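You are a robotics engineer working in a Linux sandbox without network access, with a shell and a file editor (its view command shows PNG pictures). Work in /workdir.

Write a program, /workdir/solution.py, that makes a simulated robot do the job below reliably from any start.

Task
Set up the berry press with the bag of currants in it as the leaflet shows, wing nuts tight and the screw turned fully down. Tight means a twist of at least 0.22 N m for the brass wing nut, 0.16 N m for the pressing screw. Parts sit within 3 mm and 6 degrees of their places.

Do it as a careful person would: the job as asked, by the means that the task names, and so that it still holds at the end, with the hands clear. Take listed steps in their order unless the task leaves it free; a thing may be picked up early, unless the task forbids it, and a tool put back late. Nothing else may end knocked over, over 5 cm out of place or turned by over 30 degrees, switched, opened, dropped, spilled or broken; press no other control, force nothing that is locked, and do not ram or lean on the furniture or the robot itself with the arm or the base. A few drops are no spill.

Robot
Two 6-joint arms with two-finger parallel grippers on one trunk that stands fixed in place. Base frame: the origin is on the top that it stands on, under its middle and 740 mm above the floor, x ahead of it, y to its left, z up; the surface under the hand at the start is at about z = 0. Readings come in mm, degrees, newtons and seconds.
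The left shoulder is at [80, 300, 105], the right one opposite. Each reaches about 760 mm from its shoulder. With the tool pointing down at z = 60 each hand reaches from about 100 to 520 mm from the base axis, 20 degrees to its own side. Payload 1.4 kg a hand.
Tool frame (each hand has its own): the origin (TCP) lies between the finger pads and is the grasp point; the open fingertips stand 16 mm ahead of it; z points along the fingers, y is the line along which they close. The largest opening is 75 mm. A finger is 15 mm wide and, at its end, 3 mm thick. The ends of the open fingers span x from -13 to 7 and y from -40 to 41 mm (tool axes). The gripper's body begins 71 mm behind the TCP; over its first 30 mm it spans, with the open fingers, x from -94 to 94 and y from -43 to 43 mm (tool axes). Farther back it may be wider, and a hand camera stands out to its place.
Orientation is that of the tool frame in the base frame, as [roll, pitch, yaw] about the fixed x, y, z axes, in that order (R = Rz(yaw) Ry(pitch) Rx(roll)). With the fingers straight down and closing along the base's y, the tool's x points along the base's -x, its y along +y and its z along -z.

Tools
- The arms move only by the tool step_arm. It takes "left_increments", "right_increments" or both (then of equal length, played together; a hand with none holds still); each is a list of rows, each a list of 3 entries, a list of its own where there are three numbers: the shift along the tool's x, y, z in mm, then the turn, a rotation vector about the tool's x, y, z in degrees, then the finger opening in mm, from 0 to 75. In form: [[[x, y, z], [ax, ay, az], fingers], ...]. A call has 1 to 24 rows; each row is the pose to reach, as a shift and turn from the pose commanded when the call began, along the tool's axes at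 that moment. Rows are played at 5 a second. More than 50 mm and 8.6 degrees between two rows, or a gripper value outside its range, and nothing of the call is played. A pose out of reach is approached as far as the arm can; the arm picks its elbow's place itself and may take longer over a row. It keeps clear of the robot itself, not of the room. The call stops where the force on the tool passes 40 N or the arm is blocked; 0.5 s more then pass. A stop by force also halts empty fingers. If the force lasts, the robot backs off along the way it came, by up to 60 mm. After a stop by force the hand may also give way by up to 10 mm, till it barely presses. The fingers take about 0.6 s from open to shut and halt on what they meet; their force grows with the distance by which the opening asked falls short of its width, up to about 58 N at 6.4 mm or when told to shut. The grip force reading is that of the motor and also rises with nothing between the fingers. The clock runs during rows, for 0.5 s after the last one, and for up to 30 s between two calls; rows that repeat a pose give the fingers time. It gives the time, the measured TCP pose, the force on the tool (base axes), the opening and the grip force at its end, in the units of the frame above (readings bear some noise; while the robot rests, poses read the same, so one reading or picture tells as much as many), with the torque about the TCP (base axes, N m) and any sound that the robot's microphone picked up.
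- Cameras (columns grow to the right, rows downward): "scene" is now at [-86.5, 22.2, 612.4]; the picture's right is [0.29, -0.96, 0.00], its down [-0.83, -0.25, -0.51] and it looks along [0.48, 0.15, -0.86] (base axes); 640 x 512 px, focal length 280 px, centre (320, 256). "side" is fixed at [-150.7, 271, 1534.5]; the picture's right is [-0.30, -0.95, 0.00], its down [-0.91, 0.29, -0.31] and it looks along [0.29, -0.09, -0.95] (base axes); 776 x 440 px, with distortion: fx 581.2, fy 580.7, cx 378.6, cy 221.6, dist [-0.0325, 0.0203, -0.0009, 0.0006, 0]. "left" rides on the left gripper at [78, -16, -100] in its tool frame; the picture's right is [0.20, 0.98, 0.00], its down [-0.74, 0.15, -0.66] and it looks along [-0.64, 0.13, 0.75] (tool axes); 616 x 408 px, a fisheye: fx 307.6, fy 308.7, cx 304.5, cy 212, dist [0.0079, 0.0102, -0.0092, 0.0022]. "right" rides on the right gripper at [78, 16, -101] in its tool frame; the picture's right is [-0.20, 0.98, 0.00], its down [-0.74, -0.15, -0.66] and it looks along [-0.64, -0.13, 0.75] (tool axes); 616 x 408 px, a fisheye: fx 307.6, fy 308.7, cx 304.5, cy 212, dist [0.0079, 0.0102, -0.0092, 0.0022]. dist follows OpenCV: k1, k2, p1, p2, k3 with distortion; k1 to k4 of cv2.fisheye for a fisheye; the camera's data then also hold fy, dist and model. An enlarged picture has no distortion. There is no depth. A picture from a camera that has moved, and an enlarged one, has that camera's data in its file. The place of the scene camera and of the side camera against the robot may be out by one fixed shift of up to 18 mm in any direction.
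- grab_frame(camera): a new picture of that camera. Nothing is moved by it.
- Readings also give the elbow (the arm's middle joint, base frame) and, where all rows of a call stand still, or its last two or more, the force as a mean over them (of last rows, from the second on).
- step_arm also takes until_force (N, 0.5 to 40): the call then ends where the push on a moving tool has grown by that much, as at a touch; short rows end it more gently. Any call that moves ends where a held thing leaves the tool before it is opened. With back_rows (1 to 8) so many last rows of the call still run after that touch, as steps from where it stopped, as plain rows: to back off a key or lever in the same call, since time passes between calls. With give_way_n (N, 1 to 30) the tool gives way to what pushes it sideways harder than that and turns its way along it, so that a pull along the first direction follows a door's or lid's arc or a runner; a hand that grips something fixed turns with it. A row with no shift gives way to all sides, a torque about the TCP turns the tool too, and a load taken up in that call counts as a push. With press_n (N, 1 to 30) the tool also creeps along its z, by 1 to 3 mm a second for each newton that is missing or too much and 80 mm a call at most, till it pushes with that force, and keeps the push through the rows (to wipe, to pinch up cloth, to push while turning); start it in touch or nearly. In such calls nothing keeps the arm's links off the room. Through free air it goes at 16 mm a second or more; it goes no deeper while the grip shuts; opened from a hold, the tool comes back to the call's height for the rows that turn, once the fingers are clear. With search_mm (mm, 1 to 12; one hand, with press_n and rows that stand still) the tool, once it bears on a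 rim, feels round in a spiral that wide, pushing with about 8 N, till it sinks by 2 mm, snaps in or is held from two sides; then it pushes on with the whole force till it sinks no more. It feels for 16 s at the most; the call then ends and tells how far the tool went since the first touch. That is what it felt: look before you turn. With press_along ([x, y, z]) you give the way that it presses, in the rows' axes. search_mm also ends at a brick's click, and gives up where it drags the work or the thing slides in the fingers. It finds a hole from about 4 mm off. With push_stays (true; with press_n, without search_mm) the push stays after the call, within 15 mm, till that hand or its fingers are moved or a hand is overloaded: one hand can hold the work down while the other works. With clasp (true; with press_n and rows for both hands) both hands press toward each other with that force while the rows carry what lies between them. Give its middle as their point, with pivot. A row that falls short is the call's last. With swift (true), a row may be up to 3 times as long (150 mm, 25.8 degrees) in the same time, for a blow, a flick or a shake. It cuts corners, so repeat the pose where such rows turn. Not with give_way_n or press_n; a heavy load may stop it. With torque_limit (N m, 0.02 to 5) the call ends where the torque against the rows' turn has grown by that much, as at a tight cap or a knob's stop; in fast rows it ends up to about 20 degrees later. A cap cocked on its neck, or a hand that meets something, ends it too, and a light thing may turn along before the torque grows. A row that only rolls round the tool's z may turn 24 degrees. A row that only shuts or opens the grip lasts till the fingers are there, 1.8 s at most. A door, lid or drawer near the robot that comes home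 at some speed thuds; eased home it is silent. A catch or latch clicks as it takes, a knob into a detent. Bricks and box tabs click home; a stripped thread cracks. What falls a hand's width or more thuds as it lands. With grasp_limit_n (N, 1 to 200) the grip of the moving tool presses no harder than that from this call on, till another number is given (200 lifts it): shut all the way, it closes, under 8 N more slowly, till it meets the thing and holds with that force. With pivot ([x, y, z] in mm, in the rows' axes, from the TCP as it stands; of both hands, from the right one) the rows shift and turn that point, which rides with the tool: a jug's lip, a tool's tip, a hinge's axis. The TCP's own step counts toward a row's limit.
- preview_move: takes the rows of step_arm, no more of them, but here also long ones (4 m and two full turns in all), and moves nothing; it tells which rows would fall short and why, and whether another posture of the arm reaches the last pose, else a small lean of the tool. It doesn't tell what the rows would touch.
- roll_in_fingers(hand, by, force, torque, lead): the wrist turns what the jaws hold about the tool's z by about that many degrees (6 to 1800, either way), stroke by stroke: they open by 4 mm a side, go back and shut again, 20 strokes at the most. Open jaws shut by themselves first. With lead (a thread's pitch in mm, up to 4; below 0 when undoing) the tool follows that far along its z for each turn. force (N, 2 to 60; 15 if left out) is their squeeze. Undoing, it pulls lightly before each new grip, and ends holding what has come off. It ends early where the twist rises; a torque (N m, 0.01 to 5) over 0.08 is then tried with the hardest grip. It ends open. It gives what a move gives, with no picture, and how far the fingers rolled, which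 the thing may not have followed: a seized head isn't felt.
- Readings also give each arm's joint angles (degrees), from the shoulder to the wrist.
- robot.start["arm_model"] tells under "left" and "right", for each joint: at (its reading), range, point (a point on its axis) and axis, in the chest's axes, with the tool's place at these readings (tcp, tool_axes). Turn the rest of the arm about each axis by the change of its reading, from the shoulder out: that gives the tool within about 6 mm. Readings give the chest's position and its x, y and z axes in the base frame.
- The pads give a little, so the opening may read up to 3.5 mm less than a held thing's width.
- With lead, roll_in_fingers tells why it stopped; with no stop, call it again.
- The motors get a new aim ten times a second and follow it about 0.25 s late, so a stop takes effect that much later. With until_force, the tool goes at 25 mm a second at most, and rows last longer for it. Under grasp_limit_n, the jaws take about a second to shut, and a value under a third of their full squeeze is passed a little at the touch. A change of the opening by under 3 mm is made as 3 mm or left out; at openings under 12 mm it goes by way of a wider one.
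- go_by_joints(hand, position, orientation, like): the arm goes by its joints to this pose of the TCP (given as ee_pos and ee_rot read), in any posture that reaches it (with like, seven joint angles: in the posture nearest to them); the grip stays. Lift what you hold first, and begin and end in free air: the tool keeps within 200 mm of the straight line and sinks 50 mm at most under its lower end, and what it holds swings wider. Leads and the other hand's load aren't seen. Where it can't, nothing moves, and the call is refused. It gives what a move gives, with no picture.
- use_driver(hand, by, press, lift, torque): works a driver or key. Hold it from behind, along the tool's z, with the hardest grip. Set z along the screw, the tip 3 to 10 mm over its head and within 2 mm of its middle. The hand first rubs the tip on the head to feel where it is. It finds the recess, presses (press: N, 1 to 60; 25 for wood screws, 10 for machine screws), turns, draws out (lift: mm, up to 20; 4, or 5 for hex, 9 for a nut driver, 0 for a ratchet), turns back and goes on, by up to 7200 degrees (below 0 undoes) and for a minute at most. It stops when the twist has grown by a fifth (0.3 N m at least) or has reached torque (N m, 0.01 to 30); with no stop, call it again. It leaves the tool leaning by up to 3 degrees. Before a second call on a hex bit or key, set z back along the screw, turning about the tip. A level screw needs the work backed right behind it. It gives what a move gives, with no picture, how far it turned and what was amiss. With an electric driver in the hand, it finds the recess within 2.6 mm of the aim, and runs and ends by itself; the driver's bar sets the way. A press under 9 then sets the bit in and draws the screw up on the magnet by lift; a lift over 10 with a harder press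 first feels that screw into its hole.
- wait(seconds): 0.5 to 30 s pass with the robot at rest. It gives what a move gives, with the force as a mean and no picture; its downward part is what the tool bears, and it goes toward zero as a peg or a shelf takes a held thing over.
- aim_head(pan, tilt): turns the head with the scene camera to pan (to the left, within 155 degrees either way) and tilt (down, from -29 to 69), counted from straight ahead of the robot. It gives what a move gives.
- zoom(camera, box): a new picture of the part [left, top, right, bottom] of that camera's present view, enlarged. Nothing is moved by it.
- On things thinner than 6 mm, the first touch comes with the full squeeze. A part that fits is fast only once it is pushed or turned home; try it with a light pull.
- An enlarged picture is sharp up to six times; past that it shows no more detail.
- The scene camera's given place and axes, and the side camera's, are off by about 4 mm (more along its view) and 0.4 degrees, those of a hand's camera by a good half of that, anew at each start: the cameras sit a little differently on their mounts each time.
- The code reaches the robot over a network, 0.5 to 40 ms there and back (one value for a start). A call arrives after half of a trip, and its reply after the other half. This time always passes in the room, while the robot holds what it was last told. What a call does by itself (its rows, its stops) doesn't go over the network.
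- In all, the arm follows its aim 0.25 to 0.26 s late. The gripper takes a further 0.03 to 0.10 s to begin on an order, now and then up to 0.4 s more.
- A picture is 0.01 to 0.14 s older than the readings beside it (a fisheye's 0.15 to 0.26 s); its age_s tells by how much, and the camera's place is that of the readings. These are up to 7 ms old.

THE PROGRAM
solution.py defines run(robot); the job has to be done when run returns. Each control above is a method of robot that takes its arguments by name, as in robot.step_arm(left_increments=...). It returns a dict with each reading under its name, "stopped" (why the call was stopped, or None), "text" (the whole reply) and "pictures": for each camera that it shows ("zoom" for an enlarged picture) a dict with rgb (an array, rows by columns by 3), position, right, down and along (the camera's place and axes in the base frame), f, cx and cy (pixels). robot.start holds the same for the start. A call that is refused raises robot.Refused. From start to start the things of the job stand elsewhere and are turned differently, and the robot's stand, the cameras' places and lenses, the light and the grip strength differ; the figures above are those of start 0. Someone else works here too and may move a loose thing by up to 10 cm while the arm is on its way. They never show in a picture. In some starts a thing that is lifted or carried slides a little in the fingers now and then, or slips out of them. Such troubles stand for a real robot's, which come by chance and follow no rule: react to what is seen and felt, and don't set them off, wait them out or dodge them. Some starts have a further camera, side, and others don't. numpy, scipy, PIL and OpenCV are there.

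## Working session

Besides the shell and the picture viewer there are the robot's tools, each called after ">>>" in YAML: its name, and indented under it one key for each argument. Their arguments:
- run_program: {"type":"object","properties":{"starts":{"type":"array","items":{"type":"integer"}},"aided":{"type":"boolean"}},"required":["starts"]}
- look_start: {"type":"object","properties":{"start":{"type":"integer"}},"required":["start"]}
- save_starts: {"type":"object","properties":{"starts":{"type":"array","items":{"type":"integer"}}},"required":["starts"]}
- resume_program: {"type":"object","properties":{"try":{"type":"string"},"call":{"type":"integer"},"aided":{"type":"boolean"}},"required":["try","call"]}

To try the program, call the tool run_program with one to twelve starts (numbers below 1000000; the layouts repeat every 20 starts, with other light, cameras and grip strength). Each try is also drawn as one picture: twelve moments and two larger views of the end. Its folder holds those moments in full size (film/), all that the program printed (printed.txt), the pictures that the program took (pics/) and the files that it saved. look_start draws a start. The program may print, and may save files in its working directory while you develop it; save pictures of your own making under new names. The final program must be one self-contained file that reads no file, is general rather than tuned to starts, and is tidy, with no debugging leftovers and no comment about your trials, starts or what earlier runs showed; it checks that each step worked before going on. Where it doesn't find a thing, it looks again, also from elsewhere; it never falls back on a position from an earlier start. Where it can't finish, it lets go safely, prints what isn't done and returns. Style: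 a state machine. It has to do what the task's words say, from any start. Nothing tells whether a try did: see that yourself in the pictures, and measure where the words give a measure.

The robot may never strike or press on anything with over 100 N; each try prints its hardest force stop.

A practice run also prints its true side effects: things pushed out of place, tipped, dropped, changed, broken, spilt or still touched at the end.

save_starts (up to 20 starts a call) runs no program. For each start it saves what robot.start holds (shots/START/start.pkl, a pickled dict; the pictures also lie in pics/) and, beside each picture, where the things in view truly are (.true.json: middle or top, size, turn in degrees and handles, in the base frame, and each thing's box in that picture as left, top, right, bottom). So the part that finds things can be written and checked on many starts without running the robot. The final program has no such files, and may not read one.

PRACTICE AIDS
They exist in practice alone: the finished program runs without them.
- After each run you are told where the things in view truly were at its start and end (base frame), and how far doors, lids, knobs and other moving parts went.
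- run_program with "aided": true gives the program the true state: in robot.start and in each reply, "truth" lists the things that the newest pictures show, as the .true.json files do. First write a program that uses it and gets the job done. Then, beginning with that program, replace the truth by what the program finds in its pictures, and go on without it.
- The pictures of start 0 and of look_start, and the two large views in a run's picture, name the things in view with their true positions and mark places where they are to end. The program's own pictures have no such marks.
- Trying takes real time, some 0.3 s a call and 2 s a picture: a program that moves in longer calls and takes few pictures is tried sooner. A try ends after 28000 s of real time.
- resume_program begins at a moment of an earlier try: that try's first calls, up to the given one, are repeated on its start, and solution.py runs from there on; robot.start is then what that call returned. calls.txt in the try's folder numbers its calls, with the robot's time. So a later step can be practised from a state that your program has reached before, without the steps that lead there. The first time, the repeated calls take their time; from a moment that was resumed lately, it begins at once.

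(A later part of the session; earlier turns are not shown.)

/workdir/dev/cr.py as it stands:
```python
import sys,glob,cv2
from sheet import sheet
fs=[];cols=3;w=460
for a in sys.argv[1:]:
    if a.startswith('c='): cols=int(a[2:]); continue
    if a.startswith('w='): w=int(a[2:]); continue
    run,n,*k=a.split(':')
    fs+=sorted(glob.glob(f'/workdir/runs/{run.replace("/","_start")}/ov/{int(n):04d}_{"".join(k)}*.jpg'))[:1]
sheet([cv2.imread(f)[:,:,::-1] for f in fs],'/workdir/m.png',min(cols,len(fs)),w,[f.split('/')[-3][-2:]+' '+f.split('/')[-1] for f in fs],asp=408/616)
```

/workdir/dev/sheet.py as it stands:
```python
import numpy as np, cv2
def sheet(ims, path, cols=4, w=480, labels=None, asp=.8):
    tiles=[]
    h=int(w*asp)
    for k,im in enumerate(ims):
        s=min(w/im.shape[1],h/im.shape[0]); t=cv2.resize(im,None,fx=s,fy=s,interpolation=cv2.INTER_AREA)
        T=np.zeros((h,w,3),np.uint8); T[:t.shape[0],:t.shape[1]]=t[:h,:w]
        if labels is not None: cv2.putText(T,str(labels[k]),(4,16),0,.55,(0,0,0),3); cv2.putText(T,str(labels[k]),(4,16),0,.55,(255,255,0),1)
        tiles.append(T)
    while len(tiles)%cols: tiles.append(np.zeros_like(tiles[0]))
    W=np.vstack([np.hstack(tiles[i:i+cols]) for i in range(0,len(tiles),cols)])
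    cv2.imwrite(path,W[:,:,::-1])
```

```bash
cd /workdir/dev; sed -n '627,940p' ../runs/039_start59/log.txt | grep  "==\|discover\|sift\|half\|pin\|yoke" | grep -v "  > " | sed 's/inn.*|/|/' | cut -c1-170 | awk 'NR<14 || NR>75' | head -90
```

```text
[350 455] == recover | yoke yoke  wall 720
[351 456] == hunt | yoke yoke  wall 721
[351 456] == search | yoke yoke  wall 721
[354 460]       sift 0.33 q0.44 t0 486 -126 9 | 0.33L q0.42 t0 486 -126 9 | 0.34L q0.36 t0 295 -59 19 | 0.33L q0.30 t0 544 -39 19
[354 460]       sift 0.49L q0.73 t60 411 -106 103 | 0.47L q0.68 t48 454 -88 79 | 0.47L q0.68 t48 526 -35 46 | 0.47L q0.64 t132 423 -100 95
[354 460]     discover r yoke 385.8 -77.9 0.0 FOUND 422.4 -98.7 91.6 tilt 52 4s
[356 468]     see r yoke NO q0.16 v0.58 | press 66.7 -44.6 86.1 58.5 5.1 93.1
[356 468]       tint yoke 0.29
[358 473]     see r yoke NO q0.46 v0.79 | press 66.7 -44.6 86.1 58.5 5.1 93.1
[358 473]       tint yoke 0.44
[360 476]     see r yoke OK q0.50 v0.69 | press 60.8 -46.5 96.7 59.9 16.5 81.8
[360 476]       tint yoke 0.52
[363 482]       sift 0.43 q0.42 t0 486 -130 9 | 0.42L q0.43 t0 478 -138 9 | 0.42 q0.42 t0 478 -138 9 | 0.42L q0.40 t0 473 -135 19
[437 683]     discover r yoke 100.0 -600.0 0.0 NO 0s
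[439 686]     discover r yoke 330.0 -680.0 0.0 NO 0s
[443 691]     discover s yoke 490.0 600.0 0.0 NO 0s
[444 691]     discover s yoke 190.0 600.0 0.0 NO 0s
[446 694]     discover l yoke 100.0 600.0 0.0 NO 0s
[448 696]     discover l yoke 330.0 680.0 0.0 NO 0s
[448 696] !! Trouble the yoke is not to be seen
[448 696] == recover | yoke yoke  wall 977
[450 698] == plan | yoke yoke  wall 979
[450 698] == search | yoke yoke  wall 979
[453 706]       sift 0.33L q0.45 t0 476 -124 19 | 0.34 q0.43 t0 486 -122 9 | 0.34L q0.43 t0 486 -122 9 | 0.35L q0.30 t0 544 -32 19
[453 706]       sift 0.48L q0.73 t48 441 -103 79 | 0.50L q0.66 t132 442 -97 76 | 0.47L q0.67 t132 419 -111 88 | 0.53L q0.59 t144 460 -66 67
[453 706]     discover r yoke 385.8 -77.9 0.0 FOUND 427.5 -110.3 87.5 tilt 52 5s
[455 714]     see r yoke NO q0.39 v0.95 | press 72.0 -56.0 82.0 -55.9 50.5 -152.5
[455 714]       tint yoke 0.58
[457 720]     see r yoke NO q0.35 v0.52 | press 72.0 -56.0 82.0 -55.9 50.5 -152.5
[457 720]       tint yoke 0.66
[459 723]     see r yoke OK q0.56 v0.40 | press 64.1 -58.2 91.2 -67.9 48.2 -140.6
[459 723]       tint yoke 0.81
[464 732]       sift 0.43L q0.43 t0 478 -138 9 | 0.42L q0.43 t0 469 -135 19 | 0.43 q0.41 t0 478 -138 9 | 0.44 q0.39 t0 486 -130 9
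[464 732]       sift 0.52L q0.71 t132 437 -107 76 | 0.49L q0.72 t132 456 -81 76 | 0.49L q0.62 t120 440 -99 74 | 0.49L q0.54 t60 464 -126 37
[464 732]     discover s yoke 385.8 -77.9 0.0 FOUND 433.6 -92.7 88.7 tilt 129 4s
[467 743]     see r yoke NO q0.21 v0.91 | press 89.2 -47.1 94.4 -101.7 -80.8 12.6
[467 743]       tint yoke 0.28
[469 748]     see r yoke OK q0.71 v0.67 | press 94.5 -41.7 76.4 -83.4 -82.4 29.6
[469 748]       tint yoke 0.74
[471 752]     see r yoke NO q0.46 v0.58 | press 94.5 -41.7 76.4 -83.4 -82.4 29.6
[471 752]       tint yoke 0.63
[473 754]       sift 0.43L q0.56 t0 433 -103 49 | 0.40L q0.52 t0 430 -115 49 | 0.41L q0.32 t0 450 -75 19 | 0.41 q0.29 t0 458 -62 9
[473 754]       sift 0.54L q0.51 t84 433 -72 74 | 0.53L q0.45 t108 439 -45 72 | 0.53L q0.44 t72 431 -100 66 | 0.53L q0.44 t72 422 -98 90
[473 754]     discover r yoke 385.8 -77.9 0.0 FOUND 424.0 -117.9 67.8 tilt 34 4s
[475 760]     see r yoke OK q0.74 v0.99 | press 72.2 -68.9 68.9 -19.5 -57.1 165.5
[475 760]       tint yoke 0.65
[478 767]     see r yoke OK q0.79 v0.78 | press 71.5 -69.1 68.8 -19.6 -56.9 165.2
[478 767]       tint yoke 0.74
[478 767] == audit | yoke yoke  wall 1052
[478 767] == plan | yoke yoke  wall 1052
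[478 767] == approach | yoke yoke right lean -12 w33.8 cost 5.6 final False wall 1054
[480 772]     see r yoke OK q0.66 v0.78 | press 71.0 -69.1 69.2 -19.4 -56.9 165.3
[480 772] == grasp | yoke yoke  wall 1057
[482 773]     see r yoke OK q0.63 v0.66 | press 70.7 -69.3 69.2 -19.6 -56.7 165.1
[484 774]     see r yoke OK q0.74 v0.55 | press 70.9 -69.3 69.2 -19.5 -56.7 165.1
[487 777]     see r yoke OK q0.72 v0.40 | press 68.7 -74.5 82.2 -16.2 -55.6 157.4
[487 777] == carry | yoke yoke  wall 1069
[490 784]     see r yoke OK q0.68 v0.41 | at 128.7 -547.3 14.3
[490 784] == set_down | yoke yoke  wall 1080
[492 786]     see r yoke OK q0.69 v0.41 | at 127.3 -545.4 5.2
[492 786] == release | yoke yoke  wall 1082
[495 788]     see r yoke OK q0.74 v0.71 | at 128.1 -546.3 2.7
[495 788] == plan | yoke yoke  wall 1085
[495 788] == approach | yoke yoke right lean 32 w33.8 cost 1.9 final True wall 1085
[497 791]     see r yoke OK q0.63 v0.75 | at 128.6 -549.4 0.4
[497 791] == grasp | yoke yoke  wall 1088
[499 792]     see r yoke OK q0.60 v0.78 | at 129.0 -550.2 0.2
[501 794]     see r yoke OK q0.60 v0.84 | at 129.6 -550.0 0.2
[504 797]     see r yoke OK q0.68 v0.63 | at 125.9 -542.9 20.3
[504 797] == carry | yoke yoke  wall 1097
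[507 804]     see r yoke OK q0.67 v0.66 | press -5.0 -2.2 177.9 -0.2 -1.8 1.0
[507 804] == fit | yoke yoke  wall 1108
[509 805]     see r yoke OK q0.69 v0.61 | press -0.0 -1.1 175.7 0.1 0.1 -0.1
[511 807]     see r yoke OK q0.68 v0.64 | press -2.4 -2.7 178.2 -0.0 0.2 -0.1
[513 809]     see r yoke OK q0.69 v0.63 | press -0.7 -0.8 177.9 -0.3 0.5 -0.0
[515 810]     see r yoke OK q0.69 v0.61 | press -0.2 -0.6 179.5 -0.2 -0.0 -0.0
[517 812]     see r yoke OK q0.69 v0.60 | press 0.3 0.3 169.4 -0.1 -0.1 0.1
[519 814]     see r yoke OK q0.62 v0.56 | press 0.8 -0.1 144.8 0.2 -0.2 0.3
[519 814] == release | yoke yoke  wall 1131
[521 816] == check | yoke yoke  wall 1134
[522 816]     see r half 1 OK q0.53 v0.23 | press -0.9 0.9 36.0 0.1 -0.1 92.3
[522 816]     see r half 2 OK q0.72 v0.10 | press -0.2 -0.2 36.0 0.2 -0.0 -84.8
[522 816]     see r pin 2 NO  | on press -1.6 1.0 -0.3 1.2 1.0 -0.0 | press -73.3 1.0 52.5 1.5 0.4 45.0
[522 816]     see r pin 1 OK q0.83 v0.47 | press 70.6 3.1 53.4 -0.5 -0.2 -74.9
[522 816]     see r yoke OK q0.73 v0.61 | press 1.2 -1.0 142.5 0.4 -0.2 -0.9
[522 816] == plan | left nut yoke  wall 1135
[522 816] == plan | left nut yoke  wall 1136
[522 816] == plan | left nut yoke  wall 1136
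```

```bash
cd /workdir/dev; awk '/FORCED/{c++} c>=4' ../runs/039_start61/log.txt | grep  "==\|discover\|Trouble" | cut -c1-150 | sed -n '1,90p' | grep -v "== \(fit\|check\|release\|grasp\)"
```

```text
[483 685] !! Trouble the left arm was stopped: forced: held thing left
[483 685] == recover | left nut nut 1  wall 960
[484 686] == hunt | left nut nut 1  wall 961
[487 690] == search | left nut nut 1  wall 967
[489 694]     discover l nut 1 300.9 1.4 0.0 NO 0s
[494 703]     discover s nut 1 300.9 1.4 0.0 NO 0s
[497 710]     discover l nut 1 300.9 1.4 0.0 NO 0s
[499 714]     discover l nut 1 300.9 1.4 0.0 NO 0s
[505 729]     discover r nut 1 300.9 1.4 0.0 NO 0s
[508 737]     discover s nut 1 190.0 0.0 0.0 FOUND 47.4 -55.2 10.5 tilt 90 1s
[514 754] == audit | left nut nut 1  wall 1022
[514 754] == plan | left nut nut 1  wall 1022
[516 764] == approach | left nut nut 2 left lean 40 w21 cost 3.1 final True wall 1033
[526 778] == carry | left nut nut 2  wall 1047
[542 793] == plan | left nut nut 2  wall 1072
[542 793] == prepare_nut | left nut nut 2  wall 1072
[542 793] == plan | right nut nut 2  wall 1072
[544 810] == approach | right nut nut 1 right lean 44 w39.46709007300815 cost 13.6 final False wall 1093
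[557 822] !! Trouble the right hand does not get to the nut
[557 822] == recover | right nut nut 1  wall 1113
[562 834] == plan | right nut nut 1  wall 1123
[562 834] == shove | right nut nut 1  wall 1129
[567 851] !! Trouble a move was refused: row 1 steps farther than a row can; nothing moved
[567 851] == recover | right nut nut 1  wall 1145
[571 862] == hunt | right nut nut 1  wall 1154
[571 862] == search | right nut nut 1  wall 1154
[575 872]     discover r nut 1 47.5 -55.2 0.0 FOUND 49.3 -55.6 14.1 tilt 55 1s
[584 890]     discover s nut 1 47.5 -55.2 0.0 FOUND 47.5 -55.1 10.5 tilt 90 1s
[590 907] == audit | right nut nut 1  wall 1200
[590 907] == plan | right nut nut 1  wall 1200
[590 907] == shove | right nut nut 1  wall 1202
[594 918] !! Trouble a move was refused: row 1 steps farther than a row can; nothing moved
[594 918] == recover | right nut nut 1  wall 1213
[599 929] == plan | right nut nut 1  wall 1223
[599 929] == approach | right nut nut 1 right lean 44 w39.46709007300815 cost 15.8 final False wall 1232
[612 950] !! Trouble the right hand does not get to the nut
[612 950] == recover | right nut nut 1  wall 1252
[616 962] == hunt | right nut nut 1  wall 1260
[616 962] == search | right nut nut 1  wall 1260
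[620 971]     discover r nut 1 47.8 -55.7 0.0 FOUND 51.6 -51.7 10.7 tilt 50 1s
[624 979] == audit | right nut nut 1  wall 1277
[624 979] == plan | right nut nut 1  wall 1277
[624 979] == shove | right nut nut 1  wall 1283
[626 991] == hunt | right nut nut 1  wall 1292
[626 991] == search | right nut nut 1  wall 1292
[629 996]     discover r nut 1 48.5 -45.5 0.0 FOUND 49.3 -50.0 12.5 tilt 52 1s
[635 1008] == audit | right nut nut 1  wall 1310
[635 1008] == plan | right nut nut 1  wall 1310
[635 1008] == shove | right nut nut 1  wall 1316
[637 1018] == hunt | right nut nut 1  wall 1324
[637 1018] == search | right nut nut 1  wall 1324
[640 1023]     discover r nut 1 47.5 -45.5 0.0 FOUND 49.1 -48.8 11.7 tilt 50 1s
[647 1036] == audit | right nut nut 1  wall 1342
[647 1036] == plan | right nut nut 1  wall 1342
[647 1036] == shove | right nut nut 1  wall 1347
[649 1046] == hunt | right nut nut 1  wall 1356
[649 1046] == search | right nut nut 1  wall 1356
[652 1051]     discover r nut 1 46.2 -43.6 0.0 FOUND 48.7 -49.4 11.3 tilt 52 1s
[659 1064] == audit | right nut nut 1  wall 1375
[659 1064] == plan | right nut nut 1  wall 1375
[659 1064] == shove | right nut nut 1  wall 1381
[661 1075] == hunt | right nut nut 1  wall 1390
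[661 1075] == search | right nut nut 1  wall 1390
[664 1080]     discover r nut 1 47.8 -46.4 0.0 FOUND 49.0 -55.9 10.5 tilt 90 1s
[669 1090] == audit | right nut nut 1  wall 1406
[669 1090] == plan | right nut nut 1  wall 1406
[669 1090] == shove | right nut nut 1  wall 1411
[673 1103] !! Trouble a move was refused: row 1 steps farther than a row can; nothing moved
[673 1103] == recover | right nut nut 1  wall 1422
[678 1114] == plan | right nut nut 1  wall 1432
[678 1114] == shove | right nut nut 1  wall 1435
[683 1129] !! Trouble a move was refused: row 1 steps farther than a row can; nothing moved
[683 1129] == recover | right nut nut 1  wall 1448
[687 1140] == hunt | right nut nut 1  wall 1456
[687 1140] == search | right nut nut 1  wall 1456
[691 1150]     discover r nut 1 47.8 -55.5 0.0 FOUND 47.8 -52.2 11.4 tilt 55 1s
[698 1162] == audit | right nut nut 1  wall 1479
[698 1162] == plan | right nut nut 1  wall 1479
[698 1162] == shove | right nut nut 1  wall 1486
[700 1174] == hunt | right nut nut 1  wall 1497
[700 1174] == search | right nut nut 1  wall 1497
[703 1179]     discover r nut 1 47.8 -47.0 0.0 FOUND 52.0 -51.4 11.9 tilt 119 1s
[708 1190] == audit | right nut nut 1  wall 1512
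[708 1190] == plan | right nut nut 1  wall 1512
```

```bash
cd /workdir/dev; cat src/f_rig.py; grep -n -B14 -A6 "limit at 49" ../runs/039_start57/log.txt | cut -c1-220 | head -40
```

```text
# ---------------------------------------------------------------------------------- the robot

ROW_SHIFT, ROW_TURN, ROWS_PER_CALL, ROWS_PER_SECOND = 48, 8.3, 24, 5


class Rig:
    """The robot's controls. It keeps each tool's commanded pose, its aim, and gives the readings to the belief."""

    def __init__(self, robot, belief):
        self.robot, self.belief = robot, belief
        self.reply, self.read, self.gap = None, {}, {}
        self.asked_gap = dict.fromkeys(SIDE, WIDE_OPEN)
        self.take(robot.start)
        self.aim = dict(self.read)
        self.view = Picture("scene", robot.start["pictures"]["scene"])

    def take(self, reply):
        self.reply = reply
        for hand in SIDE:
            pose = shift(*reply[hand + "_ee_pos"])
            pose[:3, :3] = Rotation.from_euler("xyz", reply[hand + "_ee_rot"], degrees=True).as_matrix()
            self.read[hand], self.gap[hand] = pose, reply[hand + "_finger_gap"]
            joints = solve(shoulder(hand), pose)
            if np.isfinite(joints).all():
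                self.belief.moved(hand, joints)
        return reply

    def force(self, hand):
        return np.array(self.reply[hand + "_ft_force"])

    def play(self, hand, ends, limits=(ROW_SHIFT, ROW_TURN), **options):
        """Command tool poses, given as the readings would give them. Returns why it stopped, or None."""
        if not np.isfinite(ends).all():
            raise Trouble("a pose is out of reach")
        poses = [self.aim[hand]]
        for end in ends:
            step = untwist(inv(poses[-1]) @ end)
            count = int((norm(step.reshape(2, 3)) / limits).max()) + 1
            poses += list(poses[-1] @ twist(np.linspace(0, 1, count + 1)[1:, None] * step))
        for first in range(1, len(poses), ROWS_PER_CALL):
            some = np.array(poses[first:first + ROWS_PER_CALL])
            rows = [[row[:3], row[3:], float(self.asked_gap[hand])] for row in untwist(inv(self.aim[hand]) @ some).tolist()]
            try:
                self.take(self.robot.step_arm(**{hand + "_increments": rows}, **options))
            except self.robot.Refused as refusal:
                raise Trouble(f"a move was refused: {refusal}") from refusal
            lost = self.reply["stopped"] or "out of reach" in self.reply["text"]
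            self.aim[hand] = self.read[hand] if lost else some[-1]
            if self.reply["stopped"]:
                return self.reply["stopped"]
        return None

    def travel(self, hand, waypoints, strides):
        """Move through free air along straight lines in joint space, by so many mm a row."""
        self.aim[hand], poses = self.read[hand], []
        for (start, end), stride in zip(itertools.pairwise([self.belief.joints[hand], *waypoints]), strides):
            fine = links(shoulder(hand), np.linspace(start, end, 60))[-1]
            moves = untwist(inv(fine[:-1]) @ fine[1:])
            sizes = np.maximum(norm(moves[:, :3]) / stride, norm(moves[:, 3:]) / min(ROW_TURN, stride / 3))
            rows = np.r_[0, np.cumsum(sizes + 1e-9)]
            shares = np.interp(np.linspace(0, rows[-1], int(1.05 * rows[-1]) + 2)[1:], rows, np.linspace(0, 1, 60))
            poses += list(links(shoulder(hand), start + shares[:, None] * (end - start))[-1])
        stopped = self.play(hand, poses + poses[-1:])
        if stopped:
            raise Trouble(f"the {hand} arm was stopped: {stopped}")
        self.settle(hand)

    def go(self, hand, joints, above_all=False):
        """Move to these joint readings by a way that is clear for the arm and for what it holds."""
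        held = self.belief.held_by(hand)
        load = apply(self.belief.relative(held, hand), kind_of(held).shape.cloud(7)) if held else None
        gap = self.gap[hand] if held else self.asked_gap[hand]
        route = Room(self.belief, hand, above_all=above_all).route(joints, gap, load) if joint_room(joints) > 0 else None
        if route is None:
            raise Trouble(f"there is no clear way for the {hand} arm")
        out, across, back = route
        self.travel(hand, out + across + back, [13] * len(out) + [30 if held else ROW_SHIFT] * len(across) + [13] * len(back))

    def parked(self, hand):
        return norm(self.belief.joints[hand] - park_joints(hand)) < 10

    def park(self, hand):
        if not self.parked(hand):
            self.go(hand, park_joints(hand), True)

    def readings_for(self, hand, tools):
        return links(shoulder(hand), self.belief.joints_for(hand, tools))[-1]

    def offset(self, hand):
        """Where the tool truly is, less where it is read to be."""
        return self.belief.pose(hand)[:3, 3] - self.read[hand][:3, 3]

    def settle(self, hand, trust=0.45):
        """In free air, where the tool rests shows where its command aims, but for the scatter of friction."""
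        error = untwist(inv(self.aim[hand]) @ self.read[hand])
        self.aim[hand] = self.aim[hand] @ twist(np.interp(norm(error[:3]), (1, 4), (trust, 0.85)) * error)

    def line(self, hand, ends, speed, **options):
        """Move the aim in straight lines to one pose or several. Returns why it stopped, or None."""
        return self.play(hand, np.reshape(ends, (-1, 4, 4)).repeat(2, 0), (speed / ROWS_PER_SECOND, 5), **options)

    def glide(self, hand, tool, speed=60, hop=0):
        """Bring the tool to a pose close by, through free air.

        Coming down on it from a hop leaves the joints' friction as it is on the further way down.
        """
        stopped = self.line(hand, self.readings_for(hand, shift(z=[hop, 0] if hop else [0]) @ tool), speed)
        if stopped:
            raise Trouble(f"the {hand} arm was stopped: {stopped}")
        self.settle(hand, 0.85 if hop else 0.55)

    def nudge(self, hand, offset, speed=30, **options):
        """Shift the aim, whatever the tool touches. Returns why it stopped, or None."""
        return self.line(hand, shift(*offset) @ self.aim[hand], speed, **options)

    def feel(self, hand):
        """Bear down on the rim that the load stands on, and feel round for the hole."""
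        self.relax(hand)
        self.play(hand, [self.aim[hand]] * 4, press_n=6, search_mm=3, press_along=(-self.aim[hand][2, :3]).tolist())
        self.aim[hand] = self.read[hand]

    def relax(self, hand):
        """Stop pushing: take the aim back to where the tool is."""
        if norm(self.aim[hand][:3, 3] - self.read[hand][:3, 3]) > 1.5:
            self.line(hand, self.read[hand], 30)

    def grip(self, hand, gap, rows=1, **options):
        self.asked_gap[hand] = gap
        self.play(hand, [self.aim[hand]] * rows, **options)
        return self.gap[hand]

    def pause(self, seconds):
        self.take(self.robot.wait(seconds=seconds))

    def picture(self, camera):
        return Picture(camera, self.robot.grab_frame(camera=camera)["pictures"][camera])

    def close_up(self, point, radius):
        """An enlarged picture of the scene camera round a point. The head turns there if need be."""
        def frame():
            centre = apply(inv(self.belief.eye(self.view)), [point])[0]
            pixels = self.view.project(centre + radius * np.vstack([np.eye(3), -np.eye(3)]))
            return pixels.min(0), pixels.max(0)

        if not self.view.shows(np.array(frame()), 0).all():
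            ray = np.array(point) - (0, 0, self.view.stated[2, 3])
            pan, tilt = np.degrees([np.arctan2(ray[1], ray[0] + 80), np.arctan2(-ray[2], norm(ray[:2]) + 80)])
            self.take(self.robot.aim_head(pan=float(pan), tilt=float(min(tilt, 66))))
            self.view = self.picture("scene")
        low, high = frame()
        size = self.view.size * np.clip(((high - low) / self.view.size).max(), 1 / 6, 1)
        corner = np.clip((low + high - size) / 2, 0, self.view.size - size)
        reply = self.robot.zoom(camera="scene", box=[*corner.tolist(), *(corner + size).tolist()])
        return Picture("scene", reply["pictures"]["zoom"])
534-[304 405]   > step_arm l 2r 0.4 -1.7 -0.8 | 0.2 0.1 -0.2 g0  @ 185.1 228.3 22.0 F -0.1 1.5 -1.9 M 0.02 -0.04 -0.03 gap 13.6 59.6  
535-[305 406]   > step_arm l 1r 0.0 0.0 0.0 | 0.0 0.0 0.0 g29  @ 184.7 228.3 21.9 F 0.8 0.2 0.8 M 0.00 -0.06 -0.04 gap 28.6 0.0  
536-[306 408]   > step_arm l 5r 0.5 -1.0 -40.5 | -0.1 -0.0 -0.4 g29  @ 177.3 216.3 59.7 F 2.0 0.7 -2.3 M -0.01 -0.03 -0.05 gap 28.6 0.1  
537-[307 408]     see l pin 2 OK q0.55 v0.98 inn 0.0 -0.5 0.6 5.4 1.0 24.8 | on table -1.8 0.4 -2.5 4.6 -2.5 -0.1 | at 147.8 165.0 1.0
538-[307 408] == plan | back pin pin 2  wall 647
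539-[307 408] == approach | back pin pin 2 left lean 40 w14.8 cost 3.3 final True wall 648
540-[308 414]   > step_arm l 24r 56.2 5.6 -13.6 | 75.6 -3.7 -152.7 g29  @ 202.5 255.8 94.3 F -0.2 -0.6 0.9 M 0.04 0.00 -0.04 gap 28.6 0.0  
541-[309 415]   > step_arm l 3r -9.3 2.9 29.9 | 0.9 11.9 -9.4 g29  @ 197.2 251.1 63.8 F -1.1 -1.2 1.2 M -0.03 0.00 -0.03 gap 28.6 0.1  
542-[310 415]     see l pin 2 OK q0.72 v1.00 inn 3.6 -2.5 -2.8 -0.0 4.1 0.5 | on table -0.2 -1.8 -2.8 3.3 -0.9 -0.1 | at 149.3 162.8 0.7
543-[310 415] == grasp | back pin pin 2  wall 655
544-[311 417]   > step_arm l 5r -10.0 -4.7 23.2 | -0.6 2.2 -0.6 g29  @ 196.6 240.9 39.9 F -1.3 -0.2 2.2 M 0.00 0.09 0.01 gap 28.6 0.0  
545-[312 417]     see l pin 2 OK q0.71 v1.00 inn -0.2 0.1 -0.9 0.3 1.1 8.7 | on table -0.4 -2.1 -2.6 2.8 -1.0 -0.4 | at 149.2 162.4 0.9
546-[313 418]   > step_arm l 5r -7.2 -0.7 16.9 | -0.0 0.3 0.6 g29  @ 192.5 237.1 29.1 F -0.4 11.1 23.6 M 2.14 -2.16 1.03 gap 28.0 0.0  
547-[314 418]     see l pin 2 OK q0.69 v1.00 inn 1.8 2.5 -3.3 0.1 1.9 -0.5 | on table -1.2 -2.4 -2.5 2.4 -0.3 -0.5 | at 148.4 162.2 1.0
548:[315 419]   > step_arm l 3r -2.6 0.3 6.4 | -0.2 0.3 0.2 g29  @ 193.0 237.0 31.0 F 1.6 4.2 14.0 M 1.28 -1.25 0.42 gap 28.4 0.0 stopped in row 3 (left hand): the force on the tool passed its limit at 49 N (the readings
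549:[315 419] !! Trouble the left arm was stopped: stopped in row 3 (left hand): the force on the tool passed its limit at 49 N (the readings are from after the stop); the commanded pose is now the measured one
550-[315 419] == recover | back pin pin 2  wall 661
551-[316 420]   > step_arm l 1r 0.0 0.0 0.0 | 0.0 0.0 0.0 g48  @ 190.0 236.8 32.9 F -0.7 4.6 12.4 M 1.09 -1.17 0.59 gap 48.0 0.0  
552-[317 422]   > step_arm l 4r 10.7 0.8 -10.5 | 0.0 0.0 0.0 g48  @ 191.9 236.9 41.6 F 0.4 -1.2 -0.9 M 0.05 -0.05 -0.01 gap 48.4 0.1  
553-[318 427]   > step_arm l 22r -62.7 587.2 -211.3 | 6.3 -73.5 -70.0 g48  @ -212.6 693.2 180.1 F 2.0 -3.5 -1.9 M -0.01 -0.03 0.03 gap 48.4 0.1  
554-[319 427]     see s pin 2 OK q0.78 v1.01 inn -1.3 -0.8 -0.1 -0.9 -0.1 -6.9 | on table 0.4 -3.1 -2.3 2.5 -0.4 0.5 | at 149.9 161.5 1.2
555-[319 427] == plan | back pin pin 2  wall 668
```

```bash
cd /workdir/dev; W=330 ./lg 039_start61 545 557 | head -40;  W=420 ./lg 039_start61 563 568; W=420 ./lg 039_start61 591 595;  python3 cr.py 039/61:547:nut1 039/61:551:nut1 039/61:555:nut1 039/61:584:nut1 c=2 w=616
```

```text
[545 815] >r 24r 533.2 49.8 -432.2 | -107.7 -3.2 -119.5 g53 @ 217.9 -159.0 166.5 F 0.5 0.5 1.7 M -0.06 0.03 0.07 gap 53.0 0.0 
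[546 818] >r 13r 147.0 160.7 17.0 | -38.0 1.4 -36.5 g53 @ 50.5 -87.1 50.3 F -1.7 1.7 1.7 M -0.01 -0.01 -0.07 gap 53.0 0.1 
[547 818] see r nut 1 OK q0.69 v0.98 inn 0.2 2.0 1.2 0.4 -1.2 1.0 | at 49.0 -43.9 9.6
[547 818] == grasp | right nut nut 1 wall 1102
[548 819] >r 4r 0.3 1.2 20.9 | 1.0 -0.6 -0.2 g53 @ 50.6 -87.2 50.3 F -0.8 0.7 0.8 M -0.05 0.00 -0.03 gap 53.0 0.1 right hand out of reach, approached as far as the arm can: row 1 (row 1: the arm would meet the robot's body; short by 8.0 mm and 0.0 degrees)
[549 819] see r nut 1 OK q0.69 v0.99 inn -0.0 0.8 1.7 -0.4 -1.3 0.5 | at 48.8 -44.5 10.0
[550 820] >r 8r 0.9 1.5 38.7 | 1.5 -0.7 -0.1 g53 @ 50.6 -87.2 50.2 F -1.5 1.5 2.2 M -0.01 -0.02 -0.06 gap 53.0 0.1 right hand out of reach, approached as far as the arm can: row 1 (row 1: the arm would meet the robot's body; short by 5.0 mm and 0.0 degrees)
[551 820] see r nut 1 OK q0.67 v0.99 inn 0.0 0.1 -0.1 0.1 -0.9 0.2 | at 48.9 -44.5 10.0
[552 821] >r 8r 0.8 1.5 38.6 | 1.7 -0.8 0.1 g53 @ 50.6 -87.2 50.2 F -1.6 1.8 1.8 M -0.01 -0.03 -0.04 gap 53.0 0.1 right hand out of reach, approached as far as the arm can: row 1 (row 1: the arm would meet the robot's body; short by 5.0 mm and 0.0 degrees)
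[553 821] see r nut 1 OK q0.68 v0.99 inn 0.0 0.1 0.5 0.1 -0.7 0.5 | at 48.9 -44.6 10.1
[554 822] >r 8r 0.9 1.6 38.5 | 1.9 -0.8 0.2 g53 @ 50.6 -87.3 50.2 F -1.3 1.3 0.4 M -0.08 0.00 -0.02 gap 53.0 0.0 right hand out of reach, approached as far as the arm can: row 1 (row 1: the arm would meet the robot's body; short by 6.0 mm and 0.0 degrees)
[555 822] see r nut 1 OK q0.68 v1.04 inn 0.1 0.5 1.3 0.2 -0.6 0.4 | at 48.9 -44.9 10.1
[556 822] >r 8r 1.0 1.7 38.4 | 2.0 -0.9 0.2 g53 @ 50.6 -87.3 50.1 F -0.9 1.2 0.3 M -0.04 -0.02 -0.03 gap 53.0 0.1 right hand out of reach, approached as far as the arm can: row 1 (row 1: the arm would meet the robot's body; short by 5.0 mm and 0.0 degrees)
[557 822] see r nut 1 OK q0.68 v1.00 inn 0.1 0.3 0.8 0.1 -0.1 0.1 | at 48.9 -45.0 10.2
[557 822] !! Trouble the right hand does not get to the nut
[557 822] == recover | right nut nut 1 wall 1113
[563 845] >r 24r 551.8 138.7 -495.8 | -131.2 -9.2 -116.9 g0 @ 319.2 -162.9 206.0 F 1.5 -0.5 1.9 M -0.02 0.04 0.03 gap 0.0 41.6 
[564 849] >r 16r 155.1 310.1 -45.6 | -61.2 -0.2 -40.4 g0 @ 14.7 -70.5 71.5 F -1.0 2.0 1.3 M -0.05 0.01 -0.04 gap 0.0 41.5 
[565 849] see r nut 1 OK q0.66 v1.00 inn -1.0 -0.3 -1.2 -0.6 -0.4 0.4 | at 48.9 -44.3 10.1
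[566 850] >r 7r 34.1 -2.0 30.1 | 0.2 -0.1 0.2 g0 @ 14.7 -70.5 71.5 F -1.7 1.6 0.7 M -0.01 0.00 0.02 gap 0.0 41.7 right hand out of reach, approached as far as the arm can: row 1 (row 1: the arm would meet the robot's body; short by 7.0 mm and 0.0 degrees)
[567 851] >r 24r 53.6 -86.0 10.3 | 0.6 -0.6 0.1 g0 until_force=16 @ 14.8 -70.5 71.5 F 0.3 1.1 1.2 M -0.02 -0.05 -0.05 gap 0.0 41.7 right hand out of reach, approached as far as the arm can: row 1 (row 1: the arm would meet the robot's body; short by 5.0 mm and 0.0 degrees)
[567 851] !! Trouble a move was refused: row 1 steps farther than a row can; nothing moved
[567 851] == recover | right nut nut 1 wall 1145
[568 852] >r 1r 0.0 0.0 0.0 g20 @ 13.5 -70.6 70.8 F 1.1 -0.6 -0.9 M -0.02 -0.02 0.03 gap 19.9 0.0 
[591 916] >r 24r 16.0 20.1 77.6 | -30.2 -19.0 -116.8 g0 @ 15.6 -69.0 71.7 F 0.2 -0.5 -1.0 M -0.04 -0.02 -0.02 gap 0.0 44.8 
[592 916] see r nut 1 OK q0.64 v1.00 inn -1.7 0.4 -0.5 -2.2 -1.5 -0.5 | at 48.0 -43.7 10.5
[593 917] >r 7r 33.9 -0.4 29.5 | 0.1 -0.2 -0.1 g0 @ 16.2 -68.9 71.3 F 0.0 0.8 1.8 M -0.10 -0.03 -0.06 gap 0.0 44.7 right hand out of reach, approached as far as the arm can: row 1 (row 1: the arm would meet the robot's body; short by 7.0 mm and 0.0 degrees)
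[594 918] >r 24r 53.3 -91.1 8.2 | 0.6 -0.9 -0.4 g0 until_force=16 @ 16.2 -68.9 71.2 F -1.1 -0.8 1.1 M -0.01 0.00 -0.05 gap 0.0 45.0 right hand out of reach, approached as far as the arm can: row 1 (row 1: the arm would meet the robot's body; short by 5.0 mm and 0.0 degrees)
[594 918] !! Trouble a move was refused: row 1 steps farther than a row can; nothing moved
[594 918] == recover | right nut nut 1 wall 1213
[595 919] >r 1r 0.0 0.0 0.0 g20 @ 16.0 -68.8 71.3 F -0.4 0.9 1.4 M -0.03 -0.05 0.00 gap 19.9 0.1 
```

View /workdir/m.png

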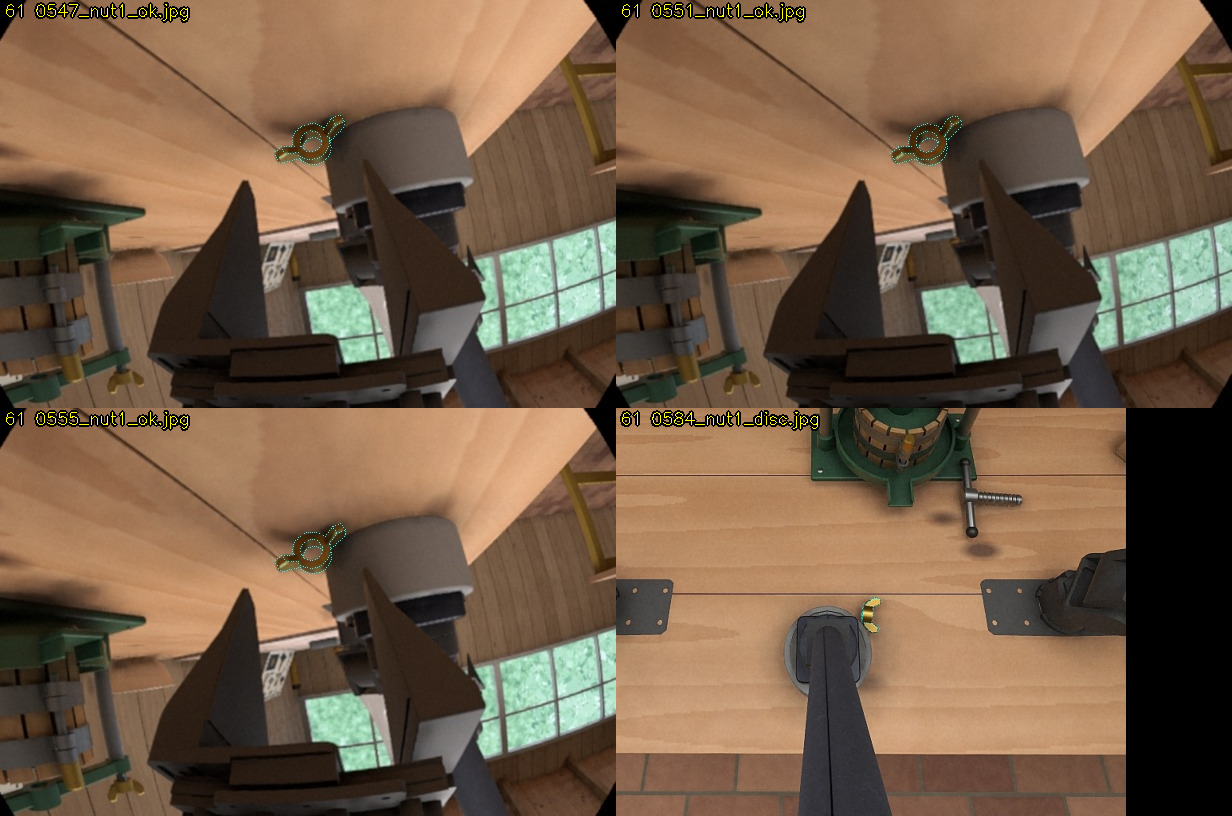

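```bash
cd /workdir/dev; grep FINAL ../runs/039_start57/log.txt | cut -c1-420; grep "see . half" ../runs/039_start57/log.txt | tail -12 | sed 's/| on press.*| press/|/' | cut -c1-150; cat src/d_belief.py
```

```text
[641 900] FINAL {'grid': '1.4 -1.6 28.7 0.4 -0.8 179.7', 'front pin': '-71.8 0.2 53.0 -0.0 -0.1 -15.2', 'left half': '0.2 1.3 35.9 -0.0 -0.2 78.6', 'right half': '-0.1 0.8 35.9 -0.0 -0.3 -89.4', 'back pin': '71.5 1.7 53.2 0.1 0.2 14.8', 'bag': '1.9 0.4 45.0 0.1 0.3 -14.9', 'disc': '-0.1 2.0 98.4 0.2 -1.6 -14.2', 'yoke': '0.3 0.1 143.6 3.4 0.3 -180.0', 'left nut': '0.3 99.9 168.8 -0.6 -0.2 -0.2', 'right nut': '-0.0 -1
[419 544]     see l half 2 OK q0.57 v0.46 inn -0.1 0.1 0.2 0.0 0.0 0.1 | 0.1 1.6 35.9 -0.0 -0.2 91.2
[419 544]     see l half 1 OK q0.56 v0.35 inn -0.1 -0.3 0.2 -0.1 -0.0 -0.1 | 0.3 0.5 35.9 0.0 -0.3 -89.6
[422 547]     see l half 2 OK q0.58 v0.42 inn 0.2 -0.1 0.0 0.1 0.1 0.1 | 0.2 1.7 35.9 -0.0 -0.2 91.2
[422 547]     see l half 1 OK q0.63 v0.37 inn 0.5 0.5 -0.4 0.1 -0.6 -0.0 | 0.5 0.4 35.8 -0.0 -0.3 -89.6
[465 598]     see l half 2 OK q0.70 v0.13 inn 0.2 0.5 -0.1 0.3 -0.2 -0.1 | 0.0 1.6 35.9 -0.0 -0.2 91.2
[465 598]     see l half 1 OK q0.59 v0.22 inn -0.9 -0.6 0.3 -0.1 0.1 0.3 | 0.1 0.7 35.9 -0.0 -0.3 -89.5
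[509 675]     see l half 2 OK q0.58 v0.20 inn -0.3 -0.4 -1.2 -0.3 -0.0 -0.1 | -0.1 1.4 35.9 -0.0 -0.2 91.1
[509 675]     see l half 1 OK q0.58 v0.12 inn -0.4 -0.2 0.1 0.1 -0.0 -0.1 | 0.0 0.8 35.9 -0.0 -0.3 -89.5
[595 826]     see l half 2 OK q0.63 v0.09 inn 0.0 0.7 1.3 0.1 -0.3 -0.4 | -0.3 1.5 35.9 -0.0 -0.2 90.9
[595 826]     see l half 1 OK q0.60 v0.18 inn 0.2 -1.6 1.5 -0.7 0.0 -0.1 | -0.1 0.7 35.9 -0.0 -0.3 -89.5
[639 890]     see l half 2 OK q0.67 v0.04 inn -0.3 -6.3 0.3 -0.2 -0.4 -12.5 | 0.5 1.5 35.9 -0.0 -0.2 78.7
[639 890]     see l half 1 OK q0.65 v0.13 inn -0.4 1.1 -0.6 0.6 -0.3 0.1 | -0.0 0.9 35.9 -0.0 -0.3 -89.4

# ---------------------------------------------------------------------------------- the belief

ON_TOP = np.array([1, 1, 0, 0, 0, 1])
ARM_WANDER = np.array([0.9, 0.9, 0.9, 0.25, 0.25, 0.25])


@dataclass
class Place:
    """A thing's pose is its parent's, then the pivot, an uncertain twist about it, and the remainder."""
    parent: str
    pivot: np.ndarray
    remainder: np.ndarray


class Belief:
    """A Kalman filter over the errors of the arms and cameras and the places of the things.

    Methods that take a state also take a stack of states, which gives their derivatives.
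    """

    def __init__(self):
        self.state, self.covariance = np.zeros(0), np.zeros((0, 0))
        self.slots, self.places, self.joints, self.last_seen = {}, {}, {}, {}
        self.define("head shift", [11, 11, 11])
        self.define("head mount", [3, 3, 5, 0.4, 0.4, 0.4])
        for hand in SIDE:
            self.define(hand + " base", [4, 4, 4, 0.8, 0.8, 0.8], [0, 0, -3, 0, -0.8, 0])
            self.define(hand + " zeros", [1.5, 1.5, 1.5, 2.2, 2.2, 2.2])
            self.define(hand + " sag", [0, 0.06, 0.06, 0.3, 0.5, 0], [0, 0.1, 0.07, 0.4, 0.7, 0])
            self.define(hand + " wander", ARM_WANDER)
            self.define(hand + " mount", [1.8, 1.8, 3.5, 0.25, 0.25, 0.25])

    def define(self, key, sigmas, mean=0):
        if key not in self.slots:
            self.slots[key] = slice(len(self.state), len(self.state) + len(sigmas))
            self.state, self.covariance = np.pad(self.state, (0, len(sigmas))), np.pad(self.covariance, (0, len(sigmas)))
        slot = self.slots[key]
        self.state[slot] = mean
        self.covariance[slot] = self.covariance[:, slot] = 0
        self.loosen(key, sigmas)

    def loosen(self, key, sigmas):
        self.covariance[self.slots[key], self.slots[key]] += np.diag(np.square(sigmas))

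    def loosen_along(self, name, way):
        step = np.r_[way, 0, 0, 0]
        self.covariance[self.slots[name], self.slots[name]] += np.outer(step, step)

    def value(self, key, state=None):
        return (self.state if state is None else state)[..., self.slots[key]]

    def moved(self, hand, joints):
        """Take an arm's new joint readings. What was known of its small errors fades as it moves."""
        travel = norm(joints - self.joints.get(hand, joints))
        self.joints[hand] = joints
        if travel > 0.02:
            kept, slot = np.exp(-(travel + 1.5) / 30), self.slots[hand + " wander"]
            self.state[slot] *= kept
            self.covariance[slot] *= kept
            self.covariance[:, slot] *= kept
            self.loosen(hand + " wander", ARM_WANDER * np.sqrt(1 - kept ** 2))

    def base(self, hand, state=None):
        return shoulder(hand) @ shift(z=-105) @ twist(self.value(hand + " base", state)) @ shift(z=105)

    def joint_errors(self, hand, joints, state=None):
        return self.value(hand + " zeros", state) + self.value(hand + " sag", state) * gravity_torques(joints)

    def frames(self, hand, joints=None, state=None):
        """Where an arm's links and tool truly are at these joint readings."""
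        joints = self.joints[hand] if joints is None else joints
        frames = links(self.base(hand, state), joints + self.joint_errors(hand, joints, state))
        return frames[:-1] + [frames[-1] @ twist(self.value(hand + " wander", state))]

    def joints_for(self, hand, tool):
        """The joint readings at which the tool truly is at a pose."""
        true = solve(self.base(hand), tool @ inv(twist(self.value(hand + " wander"))))
        return true - self.joint_errors(hand, true - self.joint_errors(hand, true))

    def pose(self, name, state=None):
        """The pose of a hand's tool or of a thing, in the base frame."""
        if name == "table":
            return HERE
        if name in SIDE:
            return self.frames(name, state=state)[-1]
        place = self.places[name]
        return self.pose(place.parent, state) @ place.pivot @ twist(self.value(name, state)) @ place.remainder

    def relative(self, name, other):
        return inv(self.pose(other)) @ self.pose(name)

    def middle(self, name):
        return apply(self.pose(name), [kind_of(name).shape.centre])[0]

    @property
    def missing(self):
        return [name for name in THINGS if name not in self.places]

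    def forget(self, name):
        """Drop a thing and what stands in it, noting where it was."""
        gone = {other: self.middle(other) for other, place in self.places.items() if name in (other, place.parent)}
        self.last_seen.update(gone)
        for other in gone:
            del self.places[other]

    def held_by(self, hand):
        return next((name for name, place in self.places.items() if place.parent == hand), None)

    def eye(self, picture, state=None):
        """The true pose of the camera that has just taken this picture."""
        camera = picture.camera
        if camera == "scene":
            error = shift(*np.moveaxis(self.value("head shift", state), -1, 0))
            return error @ picture.stated @ twist(self.value("head mount", state))
        mount = inv(links(shoulder(camera), self.joints[camera])[-1]) @ picture.stated
        return self.pose(camera, state) @ mount @ twist(self.value(camera + " mount", state))

    def linearise(self, function):
        """A pose that depends on the state, and the derivative of its twist."""
        pose = function(self.state)
        varied = function(self.state + 1e-3 * np.eye(len(self.state)))
        return pose, untwist(inv(pose) @ varied).T / 1e-3

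    def put(self, name, parent, pose, sigmas, about=None):
        """Start afresh with a thing at a pose on its parent, uncertain about a pivot in the parent's axes."""
        pivot = shift(*apply(pose, [kind_of(name).shape.centre])[0]) if about is None else about
        self.places[name] = Place(parent, pivot, inv(pivot) @ pose)
        self.define(name, sigmas)

    def hand_on(self, name, parent, pose, kept, sigmas, about=None):
        """Give a thing a new parent. The twist from this pose on it is kept in part, and else settles to zero."""
        pivot = shift(*pose[:3, 3]) if about is None else about
        place = Place(parent, pivot, inv(pivot) @ pose)

        def offset(state):
            return untwist(inv(self.pose(parent, state) @ pivot) @ self.pose(name, state) @ inv(place.remainder)) * kept

        mean, slot = offset(self.state), self.slots[name]
        change = np.eye(len(self.state))
        change[slot] = (offset(self.state + 1e-3 * change) - mean).T / 1e-3
        self.state[slot], self.covariance = mean, change @ self.covariance @ change.T
        self.places[name] = place
        self.loosen(name, sigmas)

    def observe(self, slopes, miss, noise):
        gain = np.linalg.solve(slopes @ self.covariance @ slopes.T + noise, slopes @ self.covariance).T
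        self.state = self.state + gain @ miss
        self.covariance = self.covariance - gain @ slopes @ self.covariance
        self.covariance = (self.covariance + self.covariance.T) / 2



class Surroundings:
    """The other things, by which to judge where one thing can be."""

    def __init__(self, belief, name, without=()):
        self.points = kind_of(name).shape.cloud(kind_of(name).shape.radius / 10)
        self.tree = cKDTree(np.vstack([apply(belief.pose(other), kind_of(other).shape.cloud(3))
                                       for other in belief.places if other not in (name, *without)] + [MAST.cloud(8)]))

    def near(self, pose, distance):
        return self.tree.query(apply(pose, self.points), distance_upper_bound=distance)[0] < distance

    def admit(self, pose):
        return self.near(pose, 5).mean() < 0.2

    def support(self, pose, tolerance):
        """Whether the thing's middle is over what it touches."""
        points = apply(pose, self.points)
        touching = points[self.near(pose, tolerance) | (points[:, 2] < tolerance)] - points.mean(0)
        return (touching @ turn(Z, np.arange(0, 360, 30))[:, :3, 0].T).max(0, initial=-np.inf).min() > -tolerance / 2
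```

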